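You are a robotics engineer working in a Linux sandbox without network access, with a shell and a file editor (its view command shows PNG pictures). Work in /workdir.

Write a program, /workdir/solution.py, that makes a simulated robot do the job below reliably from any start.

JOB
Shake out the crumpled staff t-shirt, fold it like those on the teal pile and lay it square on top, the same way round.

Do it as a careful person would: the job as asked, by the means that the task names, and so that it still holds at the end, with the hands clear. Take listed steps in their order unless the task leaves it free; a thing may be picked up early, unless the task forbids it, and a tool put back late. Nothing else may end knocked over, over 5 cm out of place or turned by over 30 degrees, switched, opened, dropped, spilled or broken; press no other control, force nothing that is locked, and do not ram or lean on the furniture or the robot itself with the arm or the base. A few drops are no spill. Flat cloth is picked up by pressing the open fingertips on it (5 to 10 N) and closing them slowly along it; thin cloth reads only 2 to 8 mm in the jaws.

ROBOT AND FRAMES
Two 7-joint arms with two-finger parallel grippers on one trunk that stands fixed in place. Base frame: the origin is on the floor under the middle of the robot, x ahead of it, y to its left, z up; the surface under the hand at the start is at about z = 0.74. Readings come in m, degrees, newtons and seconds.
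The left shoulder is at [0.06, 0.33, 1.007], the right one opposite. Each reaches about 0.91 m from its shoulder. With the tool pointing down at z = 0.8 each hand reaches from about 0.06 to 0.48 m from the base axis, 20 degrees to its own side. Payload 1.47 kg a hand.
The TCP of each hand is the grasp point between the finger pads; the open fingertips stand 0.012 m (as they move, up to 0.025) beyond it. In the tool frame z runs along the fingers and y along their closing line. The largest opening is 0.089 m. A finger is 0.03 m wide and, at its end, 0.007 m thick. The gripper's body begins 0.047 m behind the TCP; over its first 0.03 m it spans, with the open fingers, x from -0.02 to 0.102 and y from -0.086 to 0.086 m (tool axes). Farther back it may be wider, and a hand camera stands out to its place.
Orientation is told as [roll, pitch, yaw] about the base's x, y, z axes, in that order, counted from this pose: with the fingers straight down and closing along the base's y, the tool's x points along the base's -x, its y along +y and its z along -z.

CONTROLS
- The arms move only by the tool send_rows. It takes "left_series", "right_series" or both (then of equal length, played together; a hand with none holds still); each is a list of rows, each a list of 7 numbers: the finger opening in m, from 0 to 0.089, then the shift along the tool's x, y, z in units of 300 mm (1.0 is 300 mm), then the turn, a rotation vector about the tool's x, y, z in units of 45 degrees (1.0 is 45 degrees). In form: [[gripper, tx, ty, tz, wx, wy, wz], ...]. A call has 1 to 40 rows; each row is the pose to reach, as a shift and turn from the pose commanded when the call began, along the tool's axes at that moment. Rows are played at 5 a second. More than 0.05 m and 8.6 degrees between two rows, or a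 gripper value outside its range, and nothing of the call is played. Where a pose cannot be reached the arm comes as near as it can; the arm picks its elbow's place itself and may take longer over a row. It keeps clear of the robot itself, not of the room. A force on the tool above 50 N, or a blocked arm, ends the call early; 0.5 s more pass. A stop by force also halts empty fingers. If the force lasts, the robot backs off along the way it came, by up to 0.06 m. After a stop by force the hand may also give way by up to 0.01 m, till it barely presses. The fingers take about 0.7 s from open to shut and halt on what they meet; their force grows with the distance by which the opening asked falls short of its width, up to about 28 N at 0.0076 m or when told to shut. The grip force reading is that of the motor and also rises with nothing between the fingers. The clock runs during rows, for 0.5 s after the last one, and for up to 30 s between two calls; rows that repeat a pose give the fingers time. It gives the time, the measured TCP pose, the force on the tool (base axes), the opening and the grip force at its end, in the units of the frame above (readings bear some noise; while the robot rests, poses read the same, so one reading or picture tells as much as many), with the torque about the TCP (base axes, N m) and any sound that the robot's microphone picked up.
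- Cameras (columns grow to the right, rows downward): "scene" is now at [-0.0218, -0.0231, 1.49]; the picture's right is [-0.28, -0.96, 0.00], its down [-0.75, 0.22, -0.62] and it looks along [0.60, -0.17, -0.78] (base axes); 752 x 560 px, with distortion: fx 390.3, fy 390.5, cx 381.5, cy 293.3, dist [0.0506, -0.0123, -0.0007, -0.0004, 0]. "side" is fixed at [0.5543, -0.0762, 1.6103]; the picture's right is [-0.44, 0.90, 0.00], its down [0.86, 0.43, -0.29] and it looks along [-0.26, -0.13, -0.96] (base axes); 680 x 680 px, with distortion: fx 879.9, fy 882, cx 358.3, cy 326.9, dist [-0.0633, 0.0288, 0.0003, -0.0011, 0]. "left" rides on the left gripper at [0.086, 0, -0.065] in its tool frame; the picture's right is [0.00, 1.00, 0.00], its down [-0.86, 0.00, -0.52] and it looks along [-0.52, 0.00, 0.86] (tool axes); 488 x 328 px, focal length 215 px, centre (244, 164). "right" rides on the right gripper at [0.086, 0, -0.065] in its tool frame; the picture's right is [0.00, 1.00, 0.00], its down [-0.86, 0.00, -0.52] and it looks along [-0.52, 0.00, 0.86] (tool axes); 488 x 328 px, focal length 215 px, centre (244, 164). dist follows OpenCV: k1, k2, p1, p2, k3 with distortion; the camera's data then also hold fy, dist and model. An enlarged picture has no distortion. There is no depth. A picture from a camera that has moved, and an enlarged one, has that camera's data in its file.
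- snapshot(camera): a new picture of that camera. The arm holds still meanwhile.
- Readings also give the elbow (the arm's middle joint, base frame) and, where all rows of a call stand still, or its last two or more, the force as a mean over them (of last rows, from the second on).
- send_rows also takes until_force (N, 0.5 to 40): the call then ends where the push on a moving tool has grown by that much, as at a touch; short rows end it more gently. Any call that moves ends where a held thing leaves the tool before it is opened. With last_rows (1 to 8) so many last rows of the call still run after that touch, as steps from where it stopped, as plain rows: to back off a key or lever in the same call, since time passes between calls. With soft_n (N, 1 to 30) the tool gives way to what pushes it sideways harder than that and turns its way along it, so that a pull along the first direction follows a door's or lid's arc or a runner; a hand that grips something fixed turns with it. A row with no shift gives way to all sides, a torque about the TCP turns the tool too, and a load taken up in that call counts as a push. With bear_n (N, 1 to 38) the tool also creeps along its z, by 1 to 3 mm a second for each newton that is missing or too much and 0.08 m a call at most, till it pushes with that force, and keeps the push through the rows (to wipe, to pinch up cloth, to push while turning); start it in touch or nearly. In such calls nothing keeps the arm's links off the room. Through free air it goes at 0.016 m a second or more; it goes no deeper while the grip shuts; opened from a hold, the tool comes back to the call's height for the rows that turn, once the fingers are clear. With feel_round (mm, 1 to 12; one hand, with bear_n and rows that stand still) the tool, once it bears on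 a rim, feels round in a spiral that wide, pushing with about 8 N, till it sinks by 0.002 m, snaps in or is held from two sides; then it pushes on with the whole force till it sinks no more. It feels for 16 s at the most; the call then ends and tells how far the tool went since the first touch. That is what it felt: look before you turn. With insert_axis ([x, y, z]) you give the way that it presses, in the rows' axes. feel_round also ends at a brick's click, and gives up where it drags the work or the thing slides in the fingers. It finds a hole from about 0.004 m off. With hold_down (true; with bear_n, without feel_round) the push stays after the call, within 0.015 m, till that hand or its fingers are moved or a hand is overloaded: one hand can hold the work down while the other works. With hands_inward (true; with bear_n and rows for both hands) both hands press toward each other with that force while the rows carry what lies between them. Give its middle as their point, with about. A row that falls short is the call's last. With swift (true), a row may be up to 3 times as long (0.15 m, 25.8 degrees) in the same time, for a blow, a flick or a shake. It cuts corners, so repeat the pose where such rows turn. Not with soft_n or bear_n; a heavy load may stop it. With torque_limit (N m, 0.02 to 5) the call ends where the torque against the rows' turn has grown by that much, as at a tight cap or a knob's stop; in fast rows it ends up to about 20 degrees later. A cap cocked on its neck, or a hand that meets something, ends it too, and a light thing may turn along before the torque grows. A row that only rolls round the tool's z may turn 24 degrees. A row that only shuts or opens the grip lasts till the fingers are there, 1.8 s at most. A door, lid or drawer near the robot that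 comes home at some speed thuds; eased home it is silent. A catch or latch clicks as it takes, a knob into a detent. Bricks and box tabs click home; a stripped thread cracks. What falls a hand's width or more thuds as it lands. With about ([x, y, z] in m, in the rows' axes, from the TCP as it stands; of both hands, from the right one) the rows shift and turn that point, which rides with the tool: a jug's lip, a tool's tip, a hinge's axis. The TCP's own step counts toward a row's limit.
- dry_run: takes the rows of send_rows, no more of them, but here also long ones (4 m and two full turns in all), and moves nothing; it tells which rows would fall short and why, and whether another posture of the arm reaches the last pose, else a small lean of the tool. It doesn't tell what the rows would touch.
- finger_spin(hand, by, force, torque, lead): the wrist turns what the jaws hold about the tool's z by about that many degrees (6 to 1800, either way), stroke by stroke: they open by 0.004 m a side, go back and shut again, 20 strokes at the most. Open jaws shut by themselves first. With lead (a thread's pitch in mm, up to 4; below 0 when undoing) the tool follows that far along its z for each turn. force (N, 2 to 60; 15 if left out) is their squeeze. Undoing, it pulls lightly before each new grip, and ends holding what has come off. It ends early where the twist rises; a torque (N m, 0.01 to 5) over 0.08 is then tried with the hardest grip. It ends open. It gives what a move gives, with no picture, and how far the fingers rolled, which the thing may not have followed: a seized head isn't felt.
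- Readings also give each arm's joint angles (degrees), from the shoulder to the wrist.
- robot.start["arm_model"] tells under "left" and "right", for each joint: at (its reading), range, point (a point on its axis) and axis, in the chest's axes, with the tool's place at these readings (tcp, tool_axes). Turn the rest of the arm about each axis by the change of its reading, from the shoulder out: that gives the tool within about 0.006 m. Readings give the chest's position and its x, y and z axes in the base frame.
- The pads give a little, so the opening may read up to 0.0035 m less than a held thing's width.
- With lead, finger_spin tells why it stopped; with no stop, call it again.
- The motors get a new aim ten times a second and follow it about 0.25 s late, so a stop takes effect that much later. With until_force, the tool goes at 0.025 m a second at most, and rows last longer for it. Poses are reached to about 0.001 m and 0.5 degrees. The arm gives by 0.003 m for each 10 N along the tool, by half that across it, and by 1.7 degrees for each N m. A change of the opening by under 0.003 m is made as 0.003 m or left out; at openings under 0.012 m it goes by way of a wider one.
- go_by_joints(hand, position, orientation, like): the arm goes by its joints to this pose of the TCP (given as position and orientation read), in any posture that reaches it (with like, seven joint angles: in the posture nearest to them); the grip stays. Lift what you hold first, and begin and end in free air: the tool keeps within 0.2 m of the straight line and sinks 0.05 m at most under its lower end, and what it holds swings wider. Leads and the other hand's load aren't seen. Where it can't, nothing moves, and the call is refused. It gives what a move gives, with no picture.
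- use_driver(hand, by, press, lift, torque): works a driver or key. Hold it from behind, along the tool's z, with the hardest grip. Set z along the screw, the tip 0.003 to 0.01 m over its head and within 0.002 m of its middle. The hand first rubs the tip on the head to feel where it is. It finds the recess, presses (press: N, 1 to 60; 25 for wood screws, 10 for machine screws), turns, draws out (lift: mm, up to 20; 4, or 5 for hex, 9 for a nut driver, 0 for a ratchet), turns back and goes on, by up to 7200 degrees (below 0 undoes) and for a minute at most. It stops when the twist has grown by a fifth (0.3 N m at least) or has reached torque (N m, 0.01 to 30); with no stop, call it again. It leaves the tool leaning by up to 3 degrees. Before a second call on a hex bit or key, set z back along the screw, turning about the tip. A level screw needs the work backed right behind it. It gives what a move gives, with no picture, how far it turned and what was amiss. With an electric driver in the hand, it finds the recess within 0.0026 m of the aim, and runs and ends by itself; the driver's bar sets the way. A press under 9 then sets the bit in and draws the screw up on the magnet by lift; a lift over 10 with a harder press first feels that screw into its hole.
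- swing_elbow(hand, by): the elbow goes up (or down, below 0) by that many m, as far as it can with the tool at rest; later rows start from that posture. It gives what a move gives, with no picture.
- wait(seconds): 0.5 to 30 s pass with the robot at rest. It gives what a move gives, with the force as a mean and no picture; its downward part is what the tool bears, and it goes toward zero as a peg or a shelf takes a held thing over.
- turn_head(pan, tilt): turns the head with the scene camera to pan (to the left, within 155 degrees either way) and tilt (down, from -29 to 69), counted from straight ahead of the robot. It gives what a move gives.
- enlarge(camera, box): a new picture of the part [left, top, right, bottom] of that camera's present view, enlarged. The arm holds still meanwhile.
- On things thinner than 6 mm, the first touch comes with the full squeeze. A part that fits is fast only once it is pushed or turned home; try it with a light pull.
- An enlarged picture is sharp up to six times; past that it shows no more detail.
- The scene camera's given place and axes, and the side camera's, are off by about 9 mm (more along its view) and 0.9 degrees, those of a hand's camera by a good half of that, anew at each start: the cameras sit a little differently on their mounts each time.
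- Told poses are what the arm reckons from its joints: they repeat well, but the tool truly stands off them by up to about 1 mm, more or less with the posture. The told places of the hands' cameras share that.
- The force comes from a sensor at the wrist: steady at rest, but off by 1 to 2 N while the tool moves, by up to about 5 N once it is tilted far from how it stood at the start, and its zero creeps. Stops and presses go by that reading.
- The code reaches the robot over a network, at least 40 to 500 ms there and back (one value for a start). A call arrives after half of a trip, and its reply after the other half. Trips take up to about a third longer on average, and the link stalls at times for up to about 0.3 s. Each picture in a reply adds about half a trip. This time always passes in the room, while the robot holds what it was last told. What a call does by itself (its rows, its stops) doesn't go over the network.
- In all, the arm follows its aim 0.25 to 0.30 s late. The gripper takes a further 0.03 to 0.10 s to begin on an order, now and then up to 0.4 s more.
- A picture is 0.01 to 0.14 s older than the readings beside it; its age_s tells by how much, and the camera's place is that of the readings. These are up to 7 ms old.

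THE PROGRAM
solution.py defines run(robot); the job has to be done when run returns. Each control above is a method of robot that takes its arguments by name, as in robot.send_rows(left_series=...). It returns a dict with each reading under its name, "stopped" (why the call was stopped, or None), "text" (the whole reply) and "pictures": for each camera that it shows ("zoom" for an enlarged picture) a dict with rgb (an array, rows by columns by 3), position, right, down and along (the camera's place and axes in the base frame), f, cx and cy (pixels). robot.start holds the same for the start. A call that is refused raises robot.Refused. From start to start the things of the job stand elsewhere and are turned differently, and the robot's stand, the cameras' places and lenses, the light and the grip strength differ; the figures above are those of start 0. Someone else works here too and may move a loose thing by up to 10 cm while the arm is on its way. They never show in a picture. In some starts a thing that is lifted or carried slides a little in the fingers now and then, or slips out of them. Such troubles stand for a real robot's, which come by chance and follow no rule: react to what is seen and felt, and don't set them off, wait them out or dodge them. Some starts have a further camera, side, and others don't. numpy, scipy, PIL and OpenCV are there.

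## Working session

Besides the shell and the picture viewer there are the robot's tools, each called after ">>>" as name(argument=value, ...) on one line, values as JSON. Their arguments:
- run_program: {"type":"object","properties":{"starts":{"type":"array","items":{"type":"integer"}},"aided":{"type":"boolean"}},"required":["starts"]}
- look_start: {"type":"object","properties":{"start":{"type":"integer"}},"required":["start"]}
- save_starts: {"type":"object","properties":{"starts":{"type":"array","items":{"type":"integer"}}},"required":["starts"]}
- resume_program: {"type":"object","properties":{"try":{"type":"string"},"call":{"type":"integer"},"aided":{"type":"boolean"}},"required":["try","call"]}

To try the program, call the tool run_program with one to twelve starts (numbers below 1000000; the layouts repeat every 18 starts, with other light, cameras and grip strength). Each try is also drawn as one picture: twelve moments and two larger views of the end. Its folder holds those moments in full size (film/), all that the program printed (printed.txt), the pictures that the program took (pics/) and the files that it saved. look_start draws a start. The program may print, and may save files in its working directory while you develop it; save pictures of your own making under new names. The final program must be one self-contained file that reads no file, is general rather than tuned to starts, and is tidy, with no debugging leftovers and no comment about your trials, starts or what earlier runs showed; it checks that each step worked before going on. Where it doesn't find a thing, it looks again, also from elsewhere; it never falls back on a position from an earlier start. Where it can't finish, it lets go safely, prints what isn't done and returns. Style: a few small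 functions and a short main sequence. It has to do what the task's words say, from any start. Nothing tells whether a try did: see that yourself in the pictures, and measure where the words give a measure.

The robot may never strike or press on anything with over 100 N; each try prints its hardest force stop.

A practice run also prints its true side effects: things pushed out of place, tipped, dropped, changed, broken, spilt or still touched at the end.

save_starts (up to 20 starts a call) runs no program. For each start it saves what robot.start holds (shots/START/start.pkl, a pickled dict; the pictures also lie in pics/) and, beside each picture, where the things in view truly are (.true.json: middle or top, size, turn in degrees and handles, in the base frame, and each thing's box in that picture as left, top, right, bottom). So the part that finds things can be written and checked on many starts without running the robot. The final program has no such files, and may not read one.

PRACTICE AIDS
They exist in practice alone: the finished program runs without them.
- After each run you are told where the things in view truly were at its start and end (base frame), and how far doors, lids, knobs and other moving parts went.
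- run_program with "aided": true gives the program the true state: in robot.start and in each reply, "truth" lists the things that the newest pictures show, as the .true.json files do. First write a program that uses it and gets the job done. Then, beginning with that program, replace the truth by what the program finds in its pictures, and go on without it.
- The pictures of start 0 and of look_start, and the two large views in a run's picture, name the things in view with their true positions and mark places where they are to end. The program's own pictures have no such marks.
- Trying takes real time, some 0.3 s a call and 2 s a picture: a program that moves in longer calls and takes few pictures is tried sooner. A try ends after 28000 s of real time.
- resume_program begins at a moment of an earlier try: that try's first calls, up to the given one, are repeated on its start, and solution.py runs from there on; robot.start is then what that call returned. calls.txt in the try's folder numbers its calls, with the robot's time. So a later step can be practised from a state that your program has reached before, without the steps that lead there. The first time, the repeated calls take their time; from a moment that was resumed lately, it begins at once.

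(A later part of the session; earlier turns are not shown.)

```bash
cd /workdir && cat dev/steps.py
```

```text
# ---------------------------------------------------------------- steps
def calibrate(rig, pic):
    """Find how the head camera sits on its mount by looking at the fingertips."""
    sightings = []
    for x, y in ((0.34, 0.2), (0.58, 0.2)):
        rig.move({hand: [(x, y * side, 0.93, 180 + 25 * side, 0.089)] for hand, side in SIDE.items()})
        for hand in HANDS:
            tcp, axes = rig.pose(hand)
            zoom = rig.zoom(pic, rig.tip(hand), 60)
            offset, contrast = finger_offset(zoom, tcp, axes.as_matrix(), rig.reading[hand + "_opening"])
            log("cal", offset, contrast)
            if contrast > 0.15:
                sightings.append((zoom, rig.tip(hand), project(zoom, rig.tip(hand)) + offset))
    error, miss = camera_error(sightings)
    log("camera", error, miss, len(sightings))
    if abs(error).max() < 0.06:
        rig.camera_error = error


class Scene:
    """The table's edges and the pile."""

    def __init__(self, rig):
        pic = keep("scene", rig.look())
        self.top = TABLE_Z + 0.039
        found = blobs(tint(top_view(pic, self.top)) > 0.06, 0.01)[:2]
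        pile, heap = sorted(found, key=lambda mask: places(mask)[:, 1].mean())
        self.pile, self.size = pile_top(pic, self.top, np.r_[places(pile).mean(0), 180])
        self.near, self.far, self.left = table_edges(pic, places(heap).mean(0))
        self.home = self.pile[:2].copy()
        self.work = np.array([np.clip(self.pile[0], 0.45, 0.56), np.interp(self.pile[0], [0.41, 0.61], [-0.18, -0.25])])
        log("scene", self.pile, self.size, self.near, self.far, self.left)

    @property
    def right(self):
        """Where the free part of the table ends at the pile."""
        return self.pile[1] + self.size[0] / 2 + 0.01

    def find_pile(self, pic):
        self.pile, _ = pile_top(pic, self.top, self.pile, self.size)
        log("pile", self.pile)

    def cloth(self, pic, z=TABLE_Z + 0.004):
        """The shirt on the free part of the table."""
        found = blobs((tint(top_view(pic, z)) > 0.06) & (MAP_Y > self.right + 0.005) & (MAP_Y < self.left + 0.1), 0.005)
        if not found:
            raise Setback("no shirt in view")
        return found[0]


def pair(x, y, z, span, yaws=(180, 180), lean=0):
    """Waypoints for both hands, a span apart across the table."""
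    return {hand: (x, y + SIDE[hand] * span / 2, z, yaw, None, lean, 0) for hand, yaw in zip(HANDS, yaws)}


def together(rig, *pairs, **options):
    return rig.move({hand: [both[hand] for both in pairs] for hand in HANDS}, **options)


def let_go(rig, hands=HANDS, opening=0.06):
    rig.grip(hands, [opening])
    rig.park(hands)


def pinch(rig, spots, z=TABLE_Z + 0.012, sweep=None):
    """Press the open fingers on the cloth and close them; spots: for each hand (point, yaw, opening, lean to x, lean to y)."""
    rig.move({hand: [(max(point[0], 0.36), point[1], z + 0.12, *rest)] for hand, (point, *rest) in spots.items()})
    rig.untwist(spots)
    rig.move({hand: [(*point, z + 0.04), (None, None, z)] for hand, (point, *_) in spots.items()})
    shares = np.array([1] * 4 + [0.66, 0.33, 0] if sweep is None else [1] * 4 + list(np.linspace(1, 0, 7)) + [0, 0])
    rig.grip(spots, {hand: shares * spot[2] for hand, spot in spots.items()}, sweep, bear_n=7)


def loose_tip(mask):
    """Chooses the point that sticks out farthest from the bulk of the cloth."""
    disc = cv2.getStructuringElement(cv2.MORPH_ELLIPSE, (41, 41))
    core = cv2.morphologyEx(mask.astype(np.uint8), cv2.MORPH_OPEN, disc) > 0
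    return places(mask)[np.argmax(ndimage.distance_transform_edt(~core)[mask])]


def farthest(*weighted):
    """Chooses the point of a mask that is farthest from some (weight, point) pairs."""
    def choose(mask):
        points = places(mask)
        return points[np.argmax(sum(weight * np.linalg.norm(points - point[:2], axis=1) for weight, point in weighted))]
    return choose


ANY_TIP = {"left": loose_tip}
BOTH_SLEEVES = {hand: farthest((1, np.array([0, -10 * side]))) for hand, side in SIDE.items()}
OTHER_SLEEVE = {"left": BOTH_SLEEVES["right"]}


def tip_spot(scene, hand, mask, tip, depth):
    """Where and how to pinch just inside a tip of the cloth. A tool that has to lean closes across its lean."""
    points = places(mask)
    inward = points[np.linalg.norm(points - tip, axis=1) < 0.05].mean(0) - tip
    point = tip + depth * inward / np.linalg.norm(inward)
    outward, lean = bearing(hand, point), 30 * (point[0] > scene.far - 0.15)
    upright = not lean and lean_for(hand, np.r_[point, TABLE_Z])[0].magnitude() < 0.03
    turn = (heading(inward) + 90 - outward) % 180 - 90 if upright else 0
    return point, 180 + outward + turn, 0.05 if hand == 'left' else 0.038, *(lean * unit(outward))


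def grasp(rig, find_spots, **how):
    """Pinch where a fresh look says; after a miss, let go, look again and pinch farther in."""
    for deeper in (0, 0.008, 0.02):
        spots = find_spots(deeper)
        try:
            return pinch(rig, spots, **how)
        except Setback as reason:
            log("missed", reason)
            let_go(rig, list(spots))
    raise Setback("the fingers get no hold on the shirt")


def take(rig, scene, choosers):
    """Pinch the tips of the cloth that the choosers pick."""
    def find_spots(deeper):
        mask = scene.cloth(keep("take", rig.look())) & (MAP_X > scene.near) & (MAP_Y < scene.left)
        return {hand: tip_spot(scene, hand, mask, choose(mask), 0.02 + deeper) for hand, choose in choosers.items()}
    grasp(rig, find_spots)


def draw_out(rig, scene):
    """Hang the shirt from the left hand, lay it out as a rope and take its other end."""
    high = np.array([max(scene.near + 0.15, 0.42), scene.right + 0.17, 1.53])
    while lean_for("left", high)[1] > -0.01:
        high[1] += 0.01
    x, y, z = high
    rig.move({"left": [(None, None, max(rig.state["left"][2], 0.95)), (x, y + 0.2, 1.3, 180, None, 0, 0), high]})
    rig.move({"left": [(x, y + 0.02, z - 0.07), high] * 2}, step=0.08, swift=True, hold=3)
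    rig.move({"left": [(x, y + 0.1, z - 0.07), (x, y + 0.68, 0.9)]})
    take(rig, scene, {"right": farthest((1, rig.tip("left")))})


def shake_out(rig, scene):
    """Stretch the shirt between the hands, shake it, draw it away onto the table and let go; gives where they held it."""
    x, y, z = max(scene.near + 0.18, 0.42), min(scene.right + 0.43, scene.left - 0.27), TABLE_Z + 0.6
    span = min(rig.span() - 0.02, 0.7)
    rig.move({hand: [(None, None, 0.9), pair(x, y, z, span)[hand]] for hand in HANDS})
    together(rig, pair(x, y, z, 0.82), until_force=3.5)
    span = rig.span() - 0.015
    log("span", span)
    together(rig, *[pair(x + dx, y, z + dx / 2, span - 0.02) for dx in (0.06, -0.06) * 2 + (0,)], step=0.14, swift=True)
    end = max(scene.near + 0.45, 0.8)
    start = max(end - 0.58, 0.26)
    together(rig, pair(start, y, z, span), hold=4)
    together(rig, pair(start + 0.14, y, TABLE_Z + 0.47, span), pair(end - 0.04, y, TABLE_Z + 0.06, span, lean=30),
             pair(end, y, TABLE_Z + 0.018, span, lean=30))
    held = {hand: rig.tip(hand)[:2] for hand in HANDS}
    let_go(rig)
    return held


def body_frame(mask):
    """Frame of a shirt that lies with its hem toward the robot, how well the outline fits, and how far the sides lie open."""
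    frame, gap = fit_part(mask, 0.695, V > 0.485, range(150, 211, 3))
    seam = max(0.11 + run_of(~mask, on_table(frame, (u, 0.585)), frame[2] + 180) for u in (0.256, -0.256))
    log("hem", frame, gap, seam)
    return frame, gap, seam


def next_hold(mask, held, two_handed):
    """Choosers for the next try, from how the shirt lies that was last held at two points."""
    line = np.r_[held["left"], heading(held["left"] - held["right"]) + 90]
    depth = in_frame(line, places(mask))[:, 1]
    tip = places(mask)[np.argmax(depth)]
    keeping, changing = sorted(HANDS, key=lambda hand: -np.linalg.norm(tip - held[hand]))
    log("next", depth.max(), np.linalg.norm(tip - held[keeping]), keeping)
    if two_handed and np.linalg.norm(held["left"] - held["right"]) > 0.69 and np.linalg.norm(tip - held[keeping]) > 0.55:
        return {keeping: farthest((1, held[changing]), (-0.5, held[keeping])), changing: farthest((1, held[keeping]), (0.6, held[changing]))}
    return {"left": farthest(*[(1, point) for point in held.values()], (-0.5, tip))} if depth.max() > 0.34 else ANY_TIP


def spread(rig, scene, choosers):
    """Shake the shirt out, changing holds till it was held by both sleeves and lies flat."""
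    repeat = False
    for _ in range(8):
        take(rig, scene, choosers)
        if "right" not in choosers:
            draw_out(rig, scene)
        held = shake_out(rig, scene)
        mask = scene.cloth(keep("lay", rig.look()))
        _, gap, seam = body_frame(mask)
        if gap < 0.008 and seam > 0.385:
            return
        repeat = gap < 0.009 and not repeat
        choosers = BOTH_SLEEVES if repeat else next_hold(mask, held, "right" not in choosers)
    raise Setback("the shirt does not come to lie flat")


def fold_in_half(rig, scene, P):
    """Lift the shirt by its side seams at half length and lay it down doubled, the collar far and on top."""
    def find_spots(deeper):
        mask = scene.cloth(rig.look())
        frame, gap, _ = body_frame(mask)
        if gap > 0.01:
            raise Setback("the shirt no longer lies flat")
        middle, ways = on_table(frame, (0, P["mid"])), {hand: frame[2] - 90 * side for hand, side in SIDE.items()}
        log("sides", [run_of(mask, middle, way) for way in ways.values()])
        return {hand: (middle + (min(run_of(mask, middle, way), 0.245) - 0.02 - deeper) * unit(way), 2 * frame[2] - way, 0.04, 0, 0)
                for hand, way in ways.items()}
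    grasp(rig, find_spots)
    span, fold, aim = rig.span() + 0.004, max(scene.near + 0.015, 0.26), min(scene.work[1] + 0.44, scene.left - 0.25)
    start = min(fold + 0.52, 0.855, scene.far - 0.11)

    def at(x, height, slack=0):
        return pair(x, aim, TABLE_Z + height, span - slack, (270, 90))
    together(rig, {hand: (None, None, TABLE_Z + 0.1) for hand in HANDS}, at(0.62, 0.45))
    together(rig, *[at(0.62 + dx, 0.45 + dx / 2, 0.01) for dx in (0.04, -0.04, 0)], step=0.1, swift=True, hold=3)
    together(rig, at(start - 0.03, 0.41), at(start, 0.39), step=[0.035, 0.015], hold=6)
    together(rig, at(start - 0.18, 0.277), at(fold + 0.06, 0.055), at(fold + 0.012, 0.015), step=[0.095, 0.046, 0.03], swift=True)
    let_go(rig, opening=0.04)


def half_frame(scene, pic):
    """The doubled shirt and its frame, with the origin on its print."""
    mask = scene.cloth(pic, TABLE_Z + 0.006)
    printed = ndimage.binary_erosion(mask, iterations=10) & (tint(top_view(pic, TABLE_Z + 0.006)) < 0.06)
    if printed.sum() < 80:
        raise Setback("the doubled shirt does not show its front", OTHER_SLEEVE)
    middle = np.median(places(printed), axis=0)
    near, facing = side_of(mask, middle, 180, 0.15)
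    frame = np.r_[middle, facing]
    tips = np.array([near + run_of(mask, on_table(frame, (u, 0)), facing + 180) for u in (-0.076, 0.076)])
    log("print", printed.sum(), near, tips)
    if abs(tips - 0.355).max() > 0.03:
        raise Setback("the doubled shirt does not lie flat", OTHER_SLEEVE)
    return mask, frame


def slide_pile(rig, scene, goal):
    """Push the pile sideways with the right hand's open fingers."""
    way = goal - scene.pile[:2]
    side = np.sign(way[1])
    way[0] = np.clip(way[0], -0.15 * abs(way[1]), 0.15 * abs(way[1]))
    step = way / abs(way[1])
    touch = scene.pile[:2] + (0.012, 0) - (scene.size[0] / 2 + 0.025) * step

    def at(point, height=0):
        aside = lean_aside("right", point)
        return *point, TABLE_Z - 0.007 + 0.0003 * abs(aside) + height, 180 - 90 * side, 0.089, 0, aside
    rig.move({"right": [at(touch - 0.03 * step, 0.16)]})
    rig.untwist(["right"])
    rig.move({"right": [at(touch - 0.03 * step)]})
    rig.move({"right": [at(touch + share * way) for share in (0.3, 0.6, 1)]}, step=0.025)
    rig.move({"right": [at(touch + way - 0.02 * step, height) for height in (0.003, 0.16)]})
    rig.park(["right"])
    scene.pile[:2] += way


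def take_side_line(rig, scene, P):
    """Pinch both layers at both ends of the line along which the right side is to be folded under; gives its near end."""
    for deeper in (0, 0.004, 0.01):
        mask, frame = half_frame(scene, keep("pushed", rig.look()))
        along, width = frame[2] - 180, P["bite"] + 0.015 + deeper
        ends = [on_table(frame, (u, way * run_of(mask, on_table(frame, (u, 0)), along + 90 + 90 * way))) for u, way in zip(P["u"], (1, -1))]
        log("line", frame, *ends)
        near, far = ends[0] + (P["inset"] + deeper) * unit(along), ends[1] - (width / 2 - 0.015) * unit(along)
        log("aside", lean_aside("right", far))
        try:
            pinch(rig, {"left": (near, 180 + along, 0.04, 0, 0), "right": (far, 270 + along, width, 0, max(lean_aside("right", far), 40))},
                  TABLE_Z + 0.016, {"left": np.zeros(2), "right": -unit(along)})
            for opening in (0.05, 0.06):
                log("near grip", rig.reading["left_opening"])
                if rig.reading["left_opening"] < 0.003:
                    rig.grip(["left"], [opening])
                    pinch(rig, {"left": (near, 180 + along, opening, 0, 0)}, TABLE_Z + 0.016)
            return np.r_[ends[0], along]
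        except Setback as reason:
            log("missed", reason)
            let_go(rig)
    raise Setback("the fingers get no hold on the doubled shirt")


def fold_sides(rig, scene, line, P):
    """Hang the doubled shirt from that line and drape it on the pile so that both sides come to lie under the middle."""
    inset, reach = (in_frame(line, rig.tip(hand)[:2])[1] for hand in HANDS)
    v, span = scene.size[1] / 2 - inset + P["dv"], reach - inset + P["pull"]
    rig.move({hand: [(None, None, TABLE_Z + 0.06)] for hand in HANDS}, step=0.025)

    def at(u, height, left, right, hanging=1, pull=0):
        return {"left": (*on_table(scene.pile, (u, v)), scene.top + height, scene.pile[2], None, 0, -left),
                "right": (*on_table(scene.pile, (u + (1 - hanging) * (P["u"][1] - P["u"][0]), v - span - pull)),
                          scene.top + height - hanging * P["drop"], scene.pile[2] + 90, None, 0, right)}
    u = in_frame(scene.pile, line[:2])[0]
    together(rig, at(u - 0.08, 0.25, 15, 30), at(u, 0.52, 30, 30))
    if P["taut"]:
        hit = together(rig, at(u, 0.52, 30, 30, pull=0.04), until_force=2.5)
        taut = v - in_frame(scene.pile, rig.tip("right")[:2])[1]
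        log("taut", span, taut, hit)
        span = max(span, taut - 0.016)
    together(rig, *[at(u + du, 0.52 - du / 2, 30, 30, pull=-0.005) for du in (0.04, -0.04) * 2], at(u, 0.52, 30, 30), step=0.1, swift=True, hold=3)
    together(rig, at(0.085, 0.5, 55, 60), step=0.035, hold=3)
    keep("hang3", rig.look())
    if P["turn"]:
        together(rig, at(0.03, 0.395, 45, 48), at(P["turn"], 0.26, 20, 30), step=0.025)
        keep("turn", rig.look())
        together(rig, at(-0.1, 0.235, 22, 30, 0.8), at(P["end"] - 0.05, 0.07, 22, 33, 0.2), at(P["end"], 0.02, 20, 33, 0), step=0.025)
    else:
        together(rig, at(-0.05, 0.382, 40, 45), at(-0.178, 0.263, 25, 30), at(P["end"] - 0.05, 0.07, 22, 33, 0.2), at(P["end"], 0.02, 20, 33, 0), step=0.025)
    rig.grip(["right"], [0] * P["press"] + list(np.linspace(0, P["bite"] + 0.01, 6)), {"right": unit(scene.pile[2])}, **({"bear_n": 4} if P["press"] else {}))
    rig.grip(["left"], [0.03])
    leave_pile(rig, scene)


def leave_pile(rig, scene):
    rig.move({hand: [(None, None, scene.top + 0.1), (None, scene.pile[1] + 0.08 + 0.2 * SIDE[hand], 1.0)] for hand in HANDS})
    rig.park()


def put_down(rig, scene, hand):
    """Lift the shirt clear and lay it on the free part of the table; gives a chooser for the end that hung lowest."""
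    x, y = max(scene.near + 0.13, 0.38), min(scene.right + 0.28, 0.2)
    rig.move({hand: [(None, None, max(rig.state[hand][2], 1.0)), (x, y, 1.45, 180, None, 0, 0)]})
    rig.move({hand: [(x + 0.03, y, 1.38), (x, y, 1.45)] * 2}, step=0.08, swift=True, hold=3)
    rig.move({hand: [(min(x + 0.35, 0.73), y, TABLE_Z + 0.08)]})
    held = rig.tip(hand)
    let_go(rig, [hand])
    return {"left": farthest((1, held))}


def take_off_pile(rig, scene):
    """Pinch the shirt where it lies on the pile; gives the hand that holds it."""
    hand = "left" if scene.pile[1] > -0.3 else "right"
    for u, v in ((-0.1, -0.12), (0, 0), (0.08, 0.1), (-0.08, 0.1), (0.08, -0.1)):
        try:
            pinch(rig, {hand: (on_table(scene.pile, (u, v)), 180, 0.05, 0, 0)}, scene.top + 0.035)
            return hand
        except Setback:
            let_go(rig, [hand])
    raise Setback("the shirt is not to be found")


def clear_up(rig, scene, choosers):
    """Get the shirt onto the free part of the table and the pile into its place; gives the choosers to go on with."""
    holding = [hand for hand in HANDS if rig.holds(hand)][:1]
    let_go(rig, [hand for hand in HANDS if hand not in holding])
    pushed = np.linalg.norm(scene.pile[:2] - scene.home) > 0.02
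    if not holding:
        try:
            scene.cloth(rig.look())
            if pushed:
                take(rig, scene, {"left": BOTH_SLEEVES["left"]})
                holding = ["left"]
        except Setback:
            holding = [take_off_pile(rig, scene)]
    if holding:
        choosers = put_down(rig, scene, *holding)
    if pushed:
        scene.find_pile(keep("cleared", rig.look()))
        slide_pile(rig, scene, scene.home)
    return choosers
```

```bash
cd /workdir && cat dev/fin.py dev/lib.py dev/hf.py dev/lays.py dev/sum.sh dev/e9.py dev/e10.py && python3 dev/fin.py 013 "[58,65,60,70,56,63,62,66,59,55,57,67]" dz; ls runs
```

```text
"""fin.py RUN "[starts]" [tag]: top view of the finished fold with the pile's outline"""
exec(open('/workdir/dev/lib.py').read())
run,starts=sys.argv[1],eval(sys.argv[2]); tag=sys.argv[3] if len(sys.argv)>3 else 'dz'; ims=[]
for s in starts:
    try: pic=kf(run,s,tag)
    except IndexError: continue
    L=open(f'/workdir/runs/{run}_start{s}/log.txt').read()
    fr=np.array(eval(re.findall(r'^pile (\[.*?\])',L,re.M)[0] if tag!='ez' else re.findall(r'^scene (\[.*?\])',L,re.M)[-1])); r=0.001
    v,u=np.meshgrid(np.arange(-0.235,0.235,r),np.arange(-0.2,0.2,r),indexing='ij')
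    P=on_table(fr,np.stack([u,v],-1)); uv=project(pic,np.concatenate([P,np.full(P.shape[:2]+(1,),0.795)],-1)).astype(np.float32)
    im=cv2.remap(np.ascontiguousarray(pic['rgb']),uv,None,cv2.INTER_CUBIC)[:,:,::-1].copy()
    cv2.rectangle(im,(200-135,235-183),(200+135,235+167),(0,0,255),1); cv2.putText(im,str(s),(3,14),0,0.5,(0,255,255),1); ims.append(im)
sheet(ims,4)
import pickle,glob,re,time,json,sys
exec(open('/workdir/dev/head.py').read()+open('/workdir/dev/see.py').read())
def kload(f):
    d=pickle.load(open(f,'rb')); d['rgb']=cv2.imdecode(d['rgb'],1); return d
def kf(run,s,tag,i=-1): return kload(sorted(glob.glob(f'/workdir/runs/{run}_start{s}/k???_{tag}.pkl'))[i])
PILE={0:(.475,-.574),1:(.425,-.424),2:(.475,-.524),3:(.475,-.474),4:(.425,-.424),5:(.425,-.424),6:(.425,-.224),7:(.475,-.574),8:(.575,-.574),9:(.525,-.524),10:(.425,-.324),11:(.425,-.524),12:(.625,-.624),13:(.525,-.474),16:(.425,-.324),17:(.575,-.574)}
def px(p): p=np.asarray(p); return np.stack([(p[...,1]-MAP_Y[0,0])/CELL,(p[...,0]-MAP_X[0,0])/CELL],-1)
def dots(im,P,c,r=1):
    for q in px(P).reshape(-1,2): cv2.circle(im,(int(round(q[0])),int(round(q[1]))),r,c,-1)
def crop(im,c,w=0.9,h=0.8,t='',k=1.0):
    q=px(c); W,H=int(w/CELL),int(h/CELL); o=cv2.getRectSubPix(im,(W,H),(float(q[0]),float(q[1])))[::-1,::-1,::-1].copy()
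    if k!=1: o=cv2.resize(o,None,fx=k,fy=k,interpolation=cv2.INTER_AREA if k<1 else cv2.INTER_CUBIC)
    cv2.putText(o,t,(3,14),0,0.45,(0,255,255),1); return o
def sheet(ims,cols,out='/workdir/dev/m.png'):
    while len(ims)%cols: ims=ims+[np.zeros_like(ims[0])]
    cv2.imwrite(out,np.vstack([np.hstack(ims[i:i+cols]) for i in range(0,len(ims),cols)]))
"""hf.py RUN starts: half folds in the fold's frame, with true hem corners"""
exec(open('/workdir/dev/lib.py').read())
run,starts=sys.argv[1],eval(sys.argv[2]); ims=[]
for s in starts:
    try: pic=kf(run,s,'pushed')
    except IndexError: continue
    L=open(f'/workdir/runs/{run}_start{s}/log.txt').read()
    m=re.findall(r'^line (\[.*?\]) (\[.*?\]) (\[.*?\])',L,re.M)[-1]; fr,a,b=[np.array(eval(x)) for x in m]
    v0=in_frame(fr,a)[1]; r=0.0015
    v,u=np.meshgrid(np.arange(v0-0.4,v0+0.03,r),np.arange(-0.39,0.39,r),indexing='ij')
    P=on_table(fr,np.stack([u,v],-1)); uv=project(pic,np.concatenate([P,np.full(P.shape[:2]+(1,),0.746)],-1)).astype(np.float32)
    im=cv2.remap(np.ascontiguousarray(pic['rgb']),uv,None,cv2.INTER_CUBIC)[:,:,::-1].copy()
    T=re.findall(r'TRUE (\[\[.*?\]\]) (\[.*?\])',L[:L.rindex('KEEP pushed')])
    if T:
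        q=in_frame(fr,np.array(eval(T[-1][0])+[eval(T[-1][1])])[:,:2]); print(s,'hem L,R',np.round(v0-q[:2,1],3),'neck',round(v0-q[4,1],3),'B',round(np.linalg.norm(a-b),3),'u',np.round(q[[0,1,4],0],3))
        for p in q: cv2.circle(im,(int((p[0]+0.39)/r),int((p[1]-v0+0.4)/r)),2,(0,0,255),-1)
    cv2.putText(im,str(s),(3,14),0,0.5,(0,255,255),1); ims.append(im)
sheet(ims,3)
"""lays.py RUN starts: every take/lay picture with true corners (hem red, cuffs blue, neck yellow) and the pinch points that follow (white L, magenta R)"""
exec(open('/workdir/dev/lib.py').read())
run,starts=sys.argv[1],eval(sys.argv[2]); tags=(sys.argv[3] if len(sys.argv)>3 else 'take').split(','); k=float(sys.argv[4]) if len(sys.argv)>4 else 0.62; ims=[]
for s in starts:
    L=open(f'/workdir/runs/{run}_start{s}/log.txt').read().split('\n'); sc=[l for l in L if l.startswith('scene')][0]; py=eval(re.findall(r'\[.*?\]',sc)[0])
    for f in sorted(glob.glob(f'/workdir/runs/{run}_start{s}/k???_*.pkl')):
        n,tag=f.split('/')[-1][1:-4].split('_')
        if tag not in tags: continue
        i=[j for j,l in enumerate(L) if l.startswith(f'{int(n)} snapshot')][0]; im=top_view(kload(f),0.744).astype(np.uint8)
        T=re.findall(r'TRUE (\[\[.*?\]\]) (\[.*?\])',' '.join(L[i:i+4]))
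        if T:
            c=np.array(eval(T[0][0]))[:,:2]; dots(im,c[:1],(255,0,0),5); dots(im,c[1:2],(255,140,0),5); dots(im,c[2:3],(0,0,255),5); dots(im,c[3:],(0,200,255),5); dots(im,np.array(eval(T[0][1]))[:2],(255,255,0),5)
        if tag=='take':
            for l in L[i+1:i+16]:
                if 'snapshot' in l: break
                m=re.findall(r'\| ([lr]) (\[.*?\]) F(\[.*?\]) o([\d.]+)',l); hit=[x for x in m if eval(x[1])[2]<0.77 and float(x[3])<0.02]
                if hit:
                    for x in hit: dots(im,np.array(eval(x[1]))[:2],(255,255,255) if x[0]=='l' else (255,0,255),3)
                    break
        ims.append(crop(im,np.array([py[0]+0.13,py[1]+0.55]),1.1,0.8,f'{s} {int(n)} {tag}',k))
sheet(ims,int(1800/(550*k)))
#!/bin/bash
r=$1; shift
for s in "$@"; do f=/workdir/runs/${r}_start$s/log.txt; echo "== $s $(head -1 $f | tr -d "'" | cut -c1-${W:-62})"; grep "^span\|^hem\|^missed\|untwist\|^taut\|^SETB\|KEEP done\|^near grip\|^next\|^print\|^flaw" $f | sed 's/^hem \[.*\]/hem/' | cut -c1-70 | uniq | tr '\n' ';'; grep -B2 "KEEP hang3" $f | grep -o " o0[.0-9]*" | tail -2 | tr -d '\n'; echo; done
def run(robot):
    g=Rig(robot); k=layout(robot); L=[4,11,6,16,2,9,8,12,5,1,3,13]; i=L.index(k)
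    mid,bite=[(0.35,0.04),(0.36,0.05),(0.36,0.06)][i%3]; f=i//3%2
    P=dict(inset=0.010,mid=mid,bite=bite,aside=(36,48)[i%2],step=(.08,.11)[f],fast=(0.15,0.21)[f],land=-0.035,pull=0.003,u=(0.138,0.128),end=0.118,dv=0.008,lean=[(55,60),(40,45)])
    log(k,P)
    try:
        g.home(); g.call('turn_head',pan=0,tilt=56); calibrate(g,g.look()); g.park()
        sc=Scene(g)
        fr=spread(g,sc,ANY_TIP); fold_in_half(g,sc,fr,P); keep('half',g.look())
        slide_pile(g,sc,sc.work); pic=keep('pushed',g.look()); sc.find_pile(pic)
        fold_sides(g,sc,*side_line(sc,pic,P),P)
        pic=keep('done',g.look()); keep('dz',corrected(g.zoom(pic,[*sc.pile[:2],sc.top],115),g.camera_error))
        if g.reading['clock']<225 and i%4<3:
            take_off_pile(g,sc); keep('off',g.look())
        else:
            slide_pile(g,sc,sc.home); pic=keep('end',g.look()); keep('ez',corrected(g.zoom(pic,[*sc.pile[:2],sc.top],115),g.camera_error))
    except Exception as e:
        log(traceback.format_exc()); print('EXC',repr(e)[:150]); keep('exc',g.look())
def run(robot):
    g=Rig(robot); k=layout(robot); L=[4,11,6,16,2,9,8,12,5,1,3,13]; i=L.index(k)
    mid,bite=[(0.35,0.036),(0.356,0.046),(0.362,0.056)][i%3]
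    P=dict(inset=0.010,mid=mid,bite=bite,aside=40,land=-0.03,skew=0.02,pull=0.003,u=(0.138,(0.121,0.112)[i//3%2]),end=0.121,dv=0.011,unscoop=i%2,stroke=0.02)
    log(k,P)
    def shot(tag,ztag):
        pic=keep(tag,g.look()); keep(ztag,corrected(g.zoom(pic,[*sc.pile[:2],sc.top],115),g.camera_error))
    try:
        g.home(); g.call('turn_head',pan=0,tilt=56); calibrate(g,g.look()); g.park()
        sc=Scene(g); ch=ANY_TIP; LIMIT[0]=310
        for attempt in range(4):
            try:
                fr=spread(g,sc,ch); fold_in_half(g,sc,fr,P); keep('half',g.look())
                slide_pile(g,sc,sc.work); pic=keep('pushed',g.look()); sc.find_pile(pic)
                fold_sides(g,sc,*side_line(sc,pic,P),P); shot('done','dz')
                stroke(g,sc,P); shot('smooth','sz')
                if g.reading['clock']>260: return
            except Setback as e:
                log('SETBACK',e); keep('exc',g.look())
            ch=clear_up(g,sc)
    except Exception as e:
        log(traceback.format_exc()); print('EXC',repr(e)[:150]); keep('exc',g.look())
002_start12
003_start5
004_start13
004_start3
004_start5
004_start6
005_start1
005_start11
005_start12
005_start13
005_start16
005_start2
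005_start3
005_start4
005_start5
005_start6
005_start8
005_start9
006_start1
006_start11
006_start12
006_start13
006_start16
006_start2
006_start3
006_start4
006_start5
006_start6
006_start8
006_start9
007_start1
007_start11
007_start12
007_start13
007_start16
007_start2
007_start3
007_start4
007_start5
007_start6
007_start8
007_start9
008_start6
009_start12
009_start16
010_start1
010_start11
010_start12
010_start13
010_start16
010_start2
010_start3
010_start4
010_start5
010_start6
010_start8
010_start9
011_start37
011_start38
011_start39
011_start40
011_start41
011_start42
011_start44
011_start45
011_start47
011_start48
011_start49
011_start52
012_start1
012_start13
012_start3
012_start38
012_start40
012_start42
012_start44
012_start45
012_start47
012_start48
012_start5
012_start52
013_start55
013_start56
013_start57
013_start58
013_start59
013_start60
013_start62
013_start63
013_start65
013_start66
013_start67
013_start70
014_start73
014_start74
014_start75
014_start76
014_start77
014_start78
014_start80
014_start81
014_start83
014_start84
014_start85
014_start88
015_start101
015_start102
015_start103
015_start106
015_start91
015_start92
015_start93
015_start94
015_start95
015_start96
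015_start98
015_start99
```

View /workdir/dev/m.png

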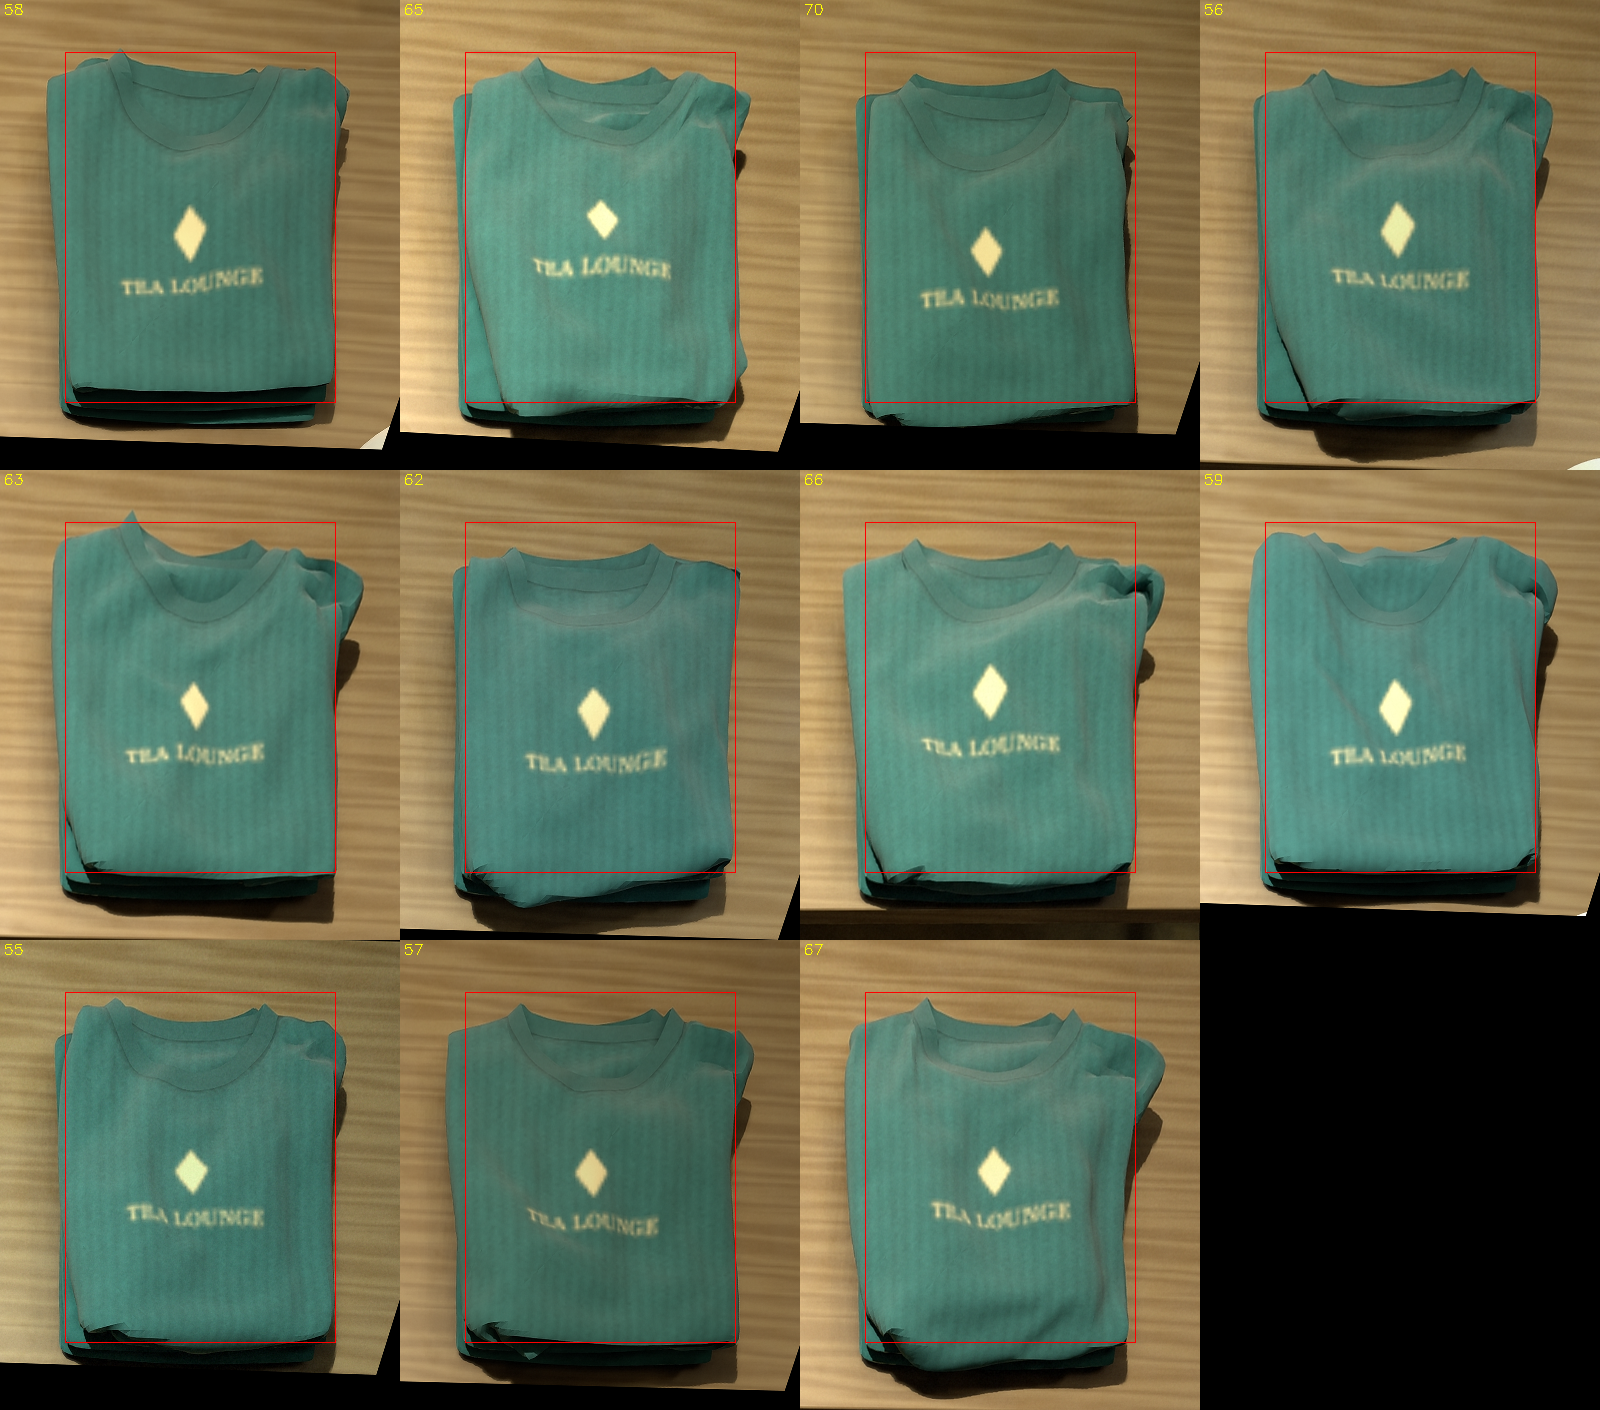

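```bash
cd /workdir && sed -n '/^def fold_in_half/,/^def take_off/p' dev/steps13.py; python3 dev/fin.py 014 "[76,83,78,88,74,81,80,84,77,73,75,85]" dz; cp dev/m.png dev/m14.png;  python3 dev/fin.py 015 "[94,101,96,106,92,99,98,102,95,91,93,103]" dz
```

```text
def fold_in_half(rig, scene, frame, P):
    """Lift the shirt by its side seams at half length and lay it down doubled, the collar far and on top."""
    yaw, turn = (270, 90), frame[2] - 180
    left, right = on_table(frame, [(-0.22, P["mid"]), (0.22, P["mid"])])
    pinch(rig, {"left": (left, yaw[0] + turn, 0.04, 0, 0), "right": (right, yaw[1] + turn, 0.04, 0, 0)})
    span, (x, y) = rig.span() + 0.004, (left + right) / 2
    fold, aim = max(scene.near + 0.015, 0.26), min(scene.work[1] + 0.44, scene.left - 0.25)
    start = min(fold + 0.52, 0.855, scene.far - 0.11)

    def at(x, height, slack=0):
        return pair(x, aim, TABLE_Z + height, span - slack, 0, yaw)
    together(rig, pair(x, y, TABLE_Z + 0.1, span, turn, yaw), at(0.62, 0.45))
    together(rig, *[at(0.62 + dx, 0.45 + dx / 2, 0.01) for dx in (0.04, -0.04, 0)], step=0.1, swift=True, hold=3)
    together(rig, at(start - 0.03, 0.41), at(start, 0.39), step=[0.035, 0.015], hold=6)
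    keep("hang", rig.look())
    together(rig, at(start - P["fast"], 0.39 - 0.63 * P["fast"]), at(fold + 0.06, 0.055), at(fold + 0.012, 0.015),
             step=[P["step"], 0.046, 0.03], swift=True)
    let_go(rig, opening=0.04)
    log("half target", fold, aim, start)


def slide_pile(rig, scene, goal):
    """Push the pile sideways with the right hand's open fingers."""
    way = goal - scene.pile[:2]
    side = np.sign(way[1])
    way[0] = np.clip(way[0], -0.15 * abs(way[1]), 0.15 * abs(way[1]))
    step = way / abs(way[1])
    touch = scene.pile[:2] + (0.012, 0) - (scene.size[0] / 2 + 0.025) * step

    def at(point, height=0):
        aside = lean_aside("right", point)
        return *point, TABLE_Z - 0.007 + 0.0003 * abs(aside) + height, 180 - 90 * side, 0.089, 0, aside
    rig.move({"right": [at(touch - 0.03 * step, 0.16)]})
    rig.untwist(["right"])
    rig.move({"right": [at(touch - 0.03 * step)]})
    rig.move({"right": [at(touch + share * way) for share in (0.3, 0.6, 1)]}, step=0.025)
    rig.move({"right": [at(touch + way - 0.02 * step, height) for height in (0.003, 0.16)]})
    rig.park(["right"])
    scene.pile[:2] += way


def side_line(scene, pic, P):
    """The ends of the line along which the doubled shirt's right side is to be folded under."""
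    mask, printed = scene.cloth(pic, TABLE_Z + 0.006)
    log("print", printed.sum())
    middle = np.median(places(printed), axis=0) if printed.sum() > 20 else places(mask).mean(0)
    frame = np.r_[middle, side_of(mask, middle, 180, 0.15)[1]]
    ends = []
    for u, turn in zip(P["u"], (0, 180)):
        point = on_table(frame, (u, 0))
        ends.append(point + run_of(mask, point, frame[2] + turn) * unit(frame[2] + turn))
    log("line", frame, *ends)
    return ends, frame[2] - 180


def fold_sides(rig, scene, ends, along, P):
    """Hang the doubled shirt from that line and drape it on the pile so that both sides come to lie under the middle."""
    inward, width = unit(along), P["bite"] + 0.015
    near, far = ends[0] + P["inset"] * inward, ends[1] - (P["bite"] - width / 2) * inward
    aside = max(lean_aside("right", far), P["aside"])
    log("aside", aside)
    pinch(rig, {"left": (near, 180 + along, 0.04, 0, 0), "right": (far, 270 + along, width, 0, aside)},
          TABLE_Z + 0.016, {"left": 0 * inward, "right": -inward})
    span, inset = (rig.tip("right") - rig.tip("left"))[:2] @ inward + P["pull"], (rig.tip("left")[:2] - ends[0]) @ inward
    rig.move({hand: [(None, None, TABLE_Z + 0.06)] for hand in HANDS}, step=0.025)
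    keep("up", rig.look())
    v = scene.size[1] / 2 - inset + P["dv"]

    def at(u, height, left, right):
        return {"left": (*on_table(scene.pile, (u, v)), scene.top + height, scene.pile[2], None, 0, -left),
                "right": (*on_table(scene.pile, (u + P["u"][1] - P["u"][0], v - span)), scene.top + height, scene.pile[2] + 90, None, 0, right)}
    u = in_frame(scene.pile, near)[0]
    together(rig, at(u - 0.08, 0.25, 15, 30), at(u, 0.52, 30, 30))
    together(rig, *[at(u + du, 0.52 - du / 2, 30, 30) for du in (0.04, -0.04) * 2 + (0,)], step=0.1, swift=True, hold=3)
    keep("hang2", rig.look())
    land = P["land"]
    together(rig, at(land + 0.12, 0.495, *P["lean"][0]), step=0.035, hold=3)
    keep("hang3", rig.look())
    together(rig, at(land, 0.382, *P["lean"][1]), at(land - 0.128, 0.263, 25, 30), at(P["end"] - 0.05, 0.07, 22, 33),
             at(P["end"], 0.025, 20, 33), step=0.025)
    keep("down", rig.look())
    rig.grip(HANDS, [0.03])
    rig.move({hand: [(None, None, scene.top + 0.1), (None, scene.pile[1] + 0.1 + 0.1 * SIDE[hand], 1.0)] for hand in HANDS})
    rig.park()


def take_off_pile(rig, scene):
```

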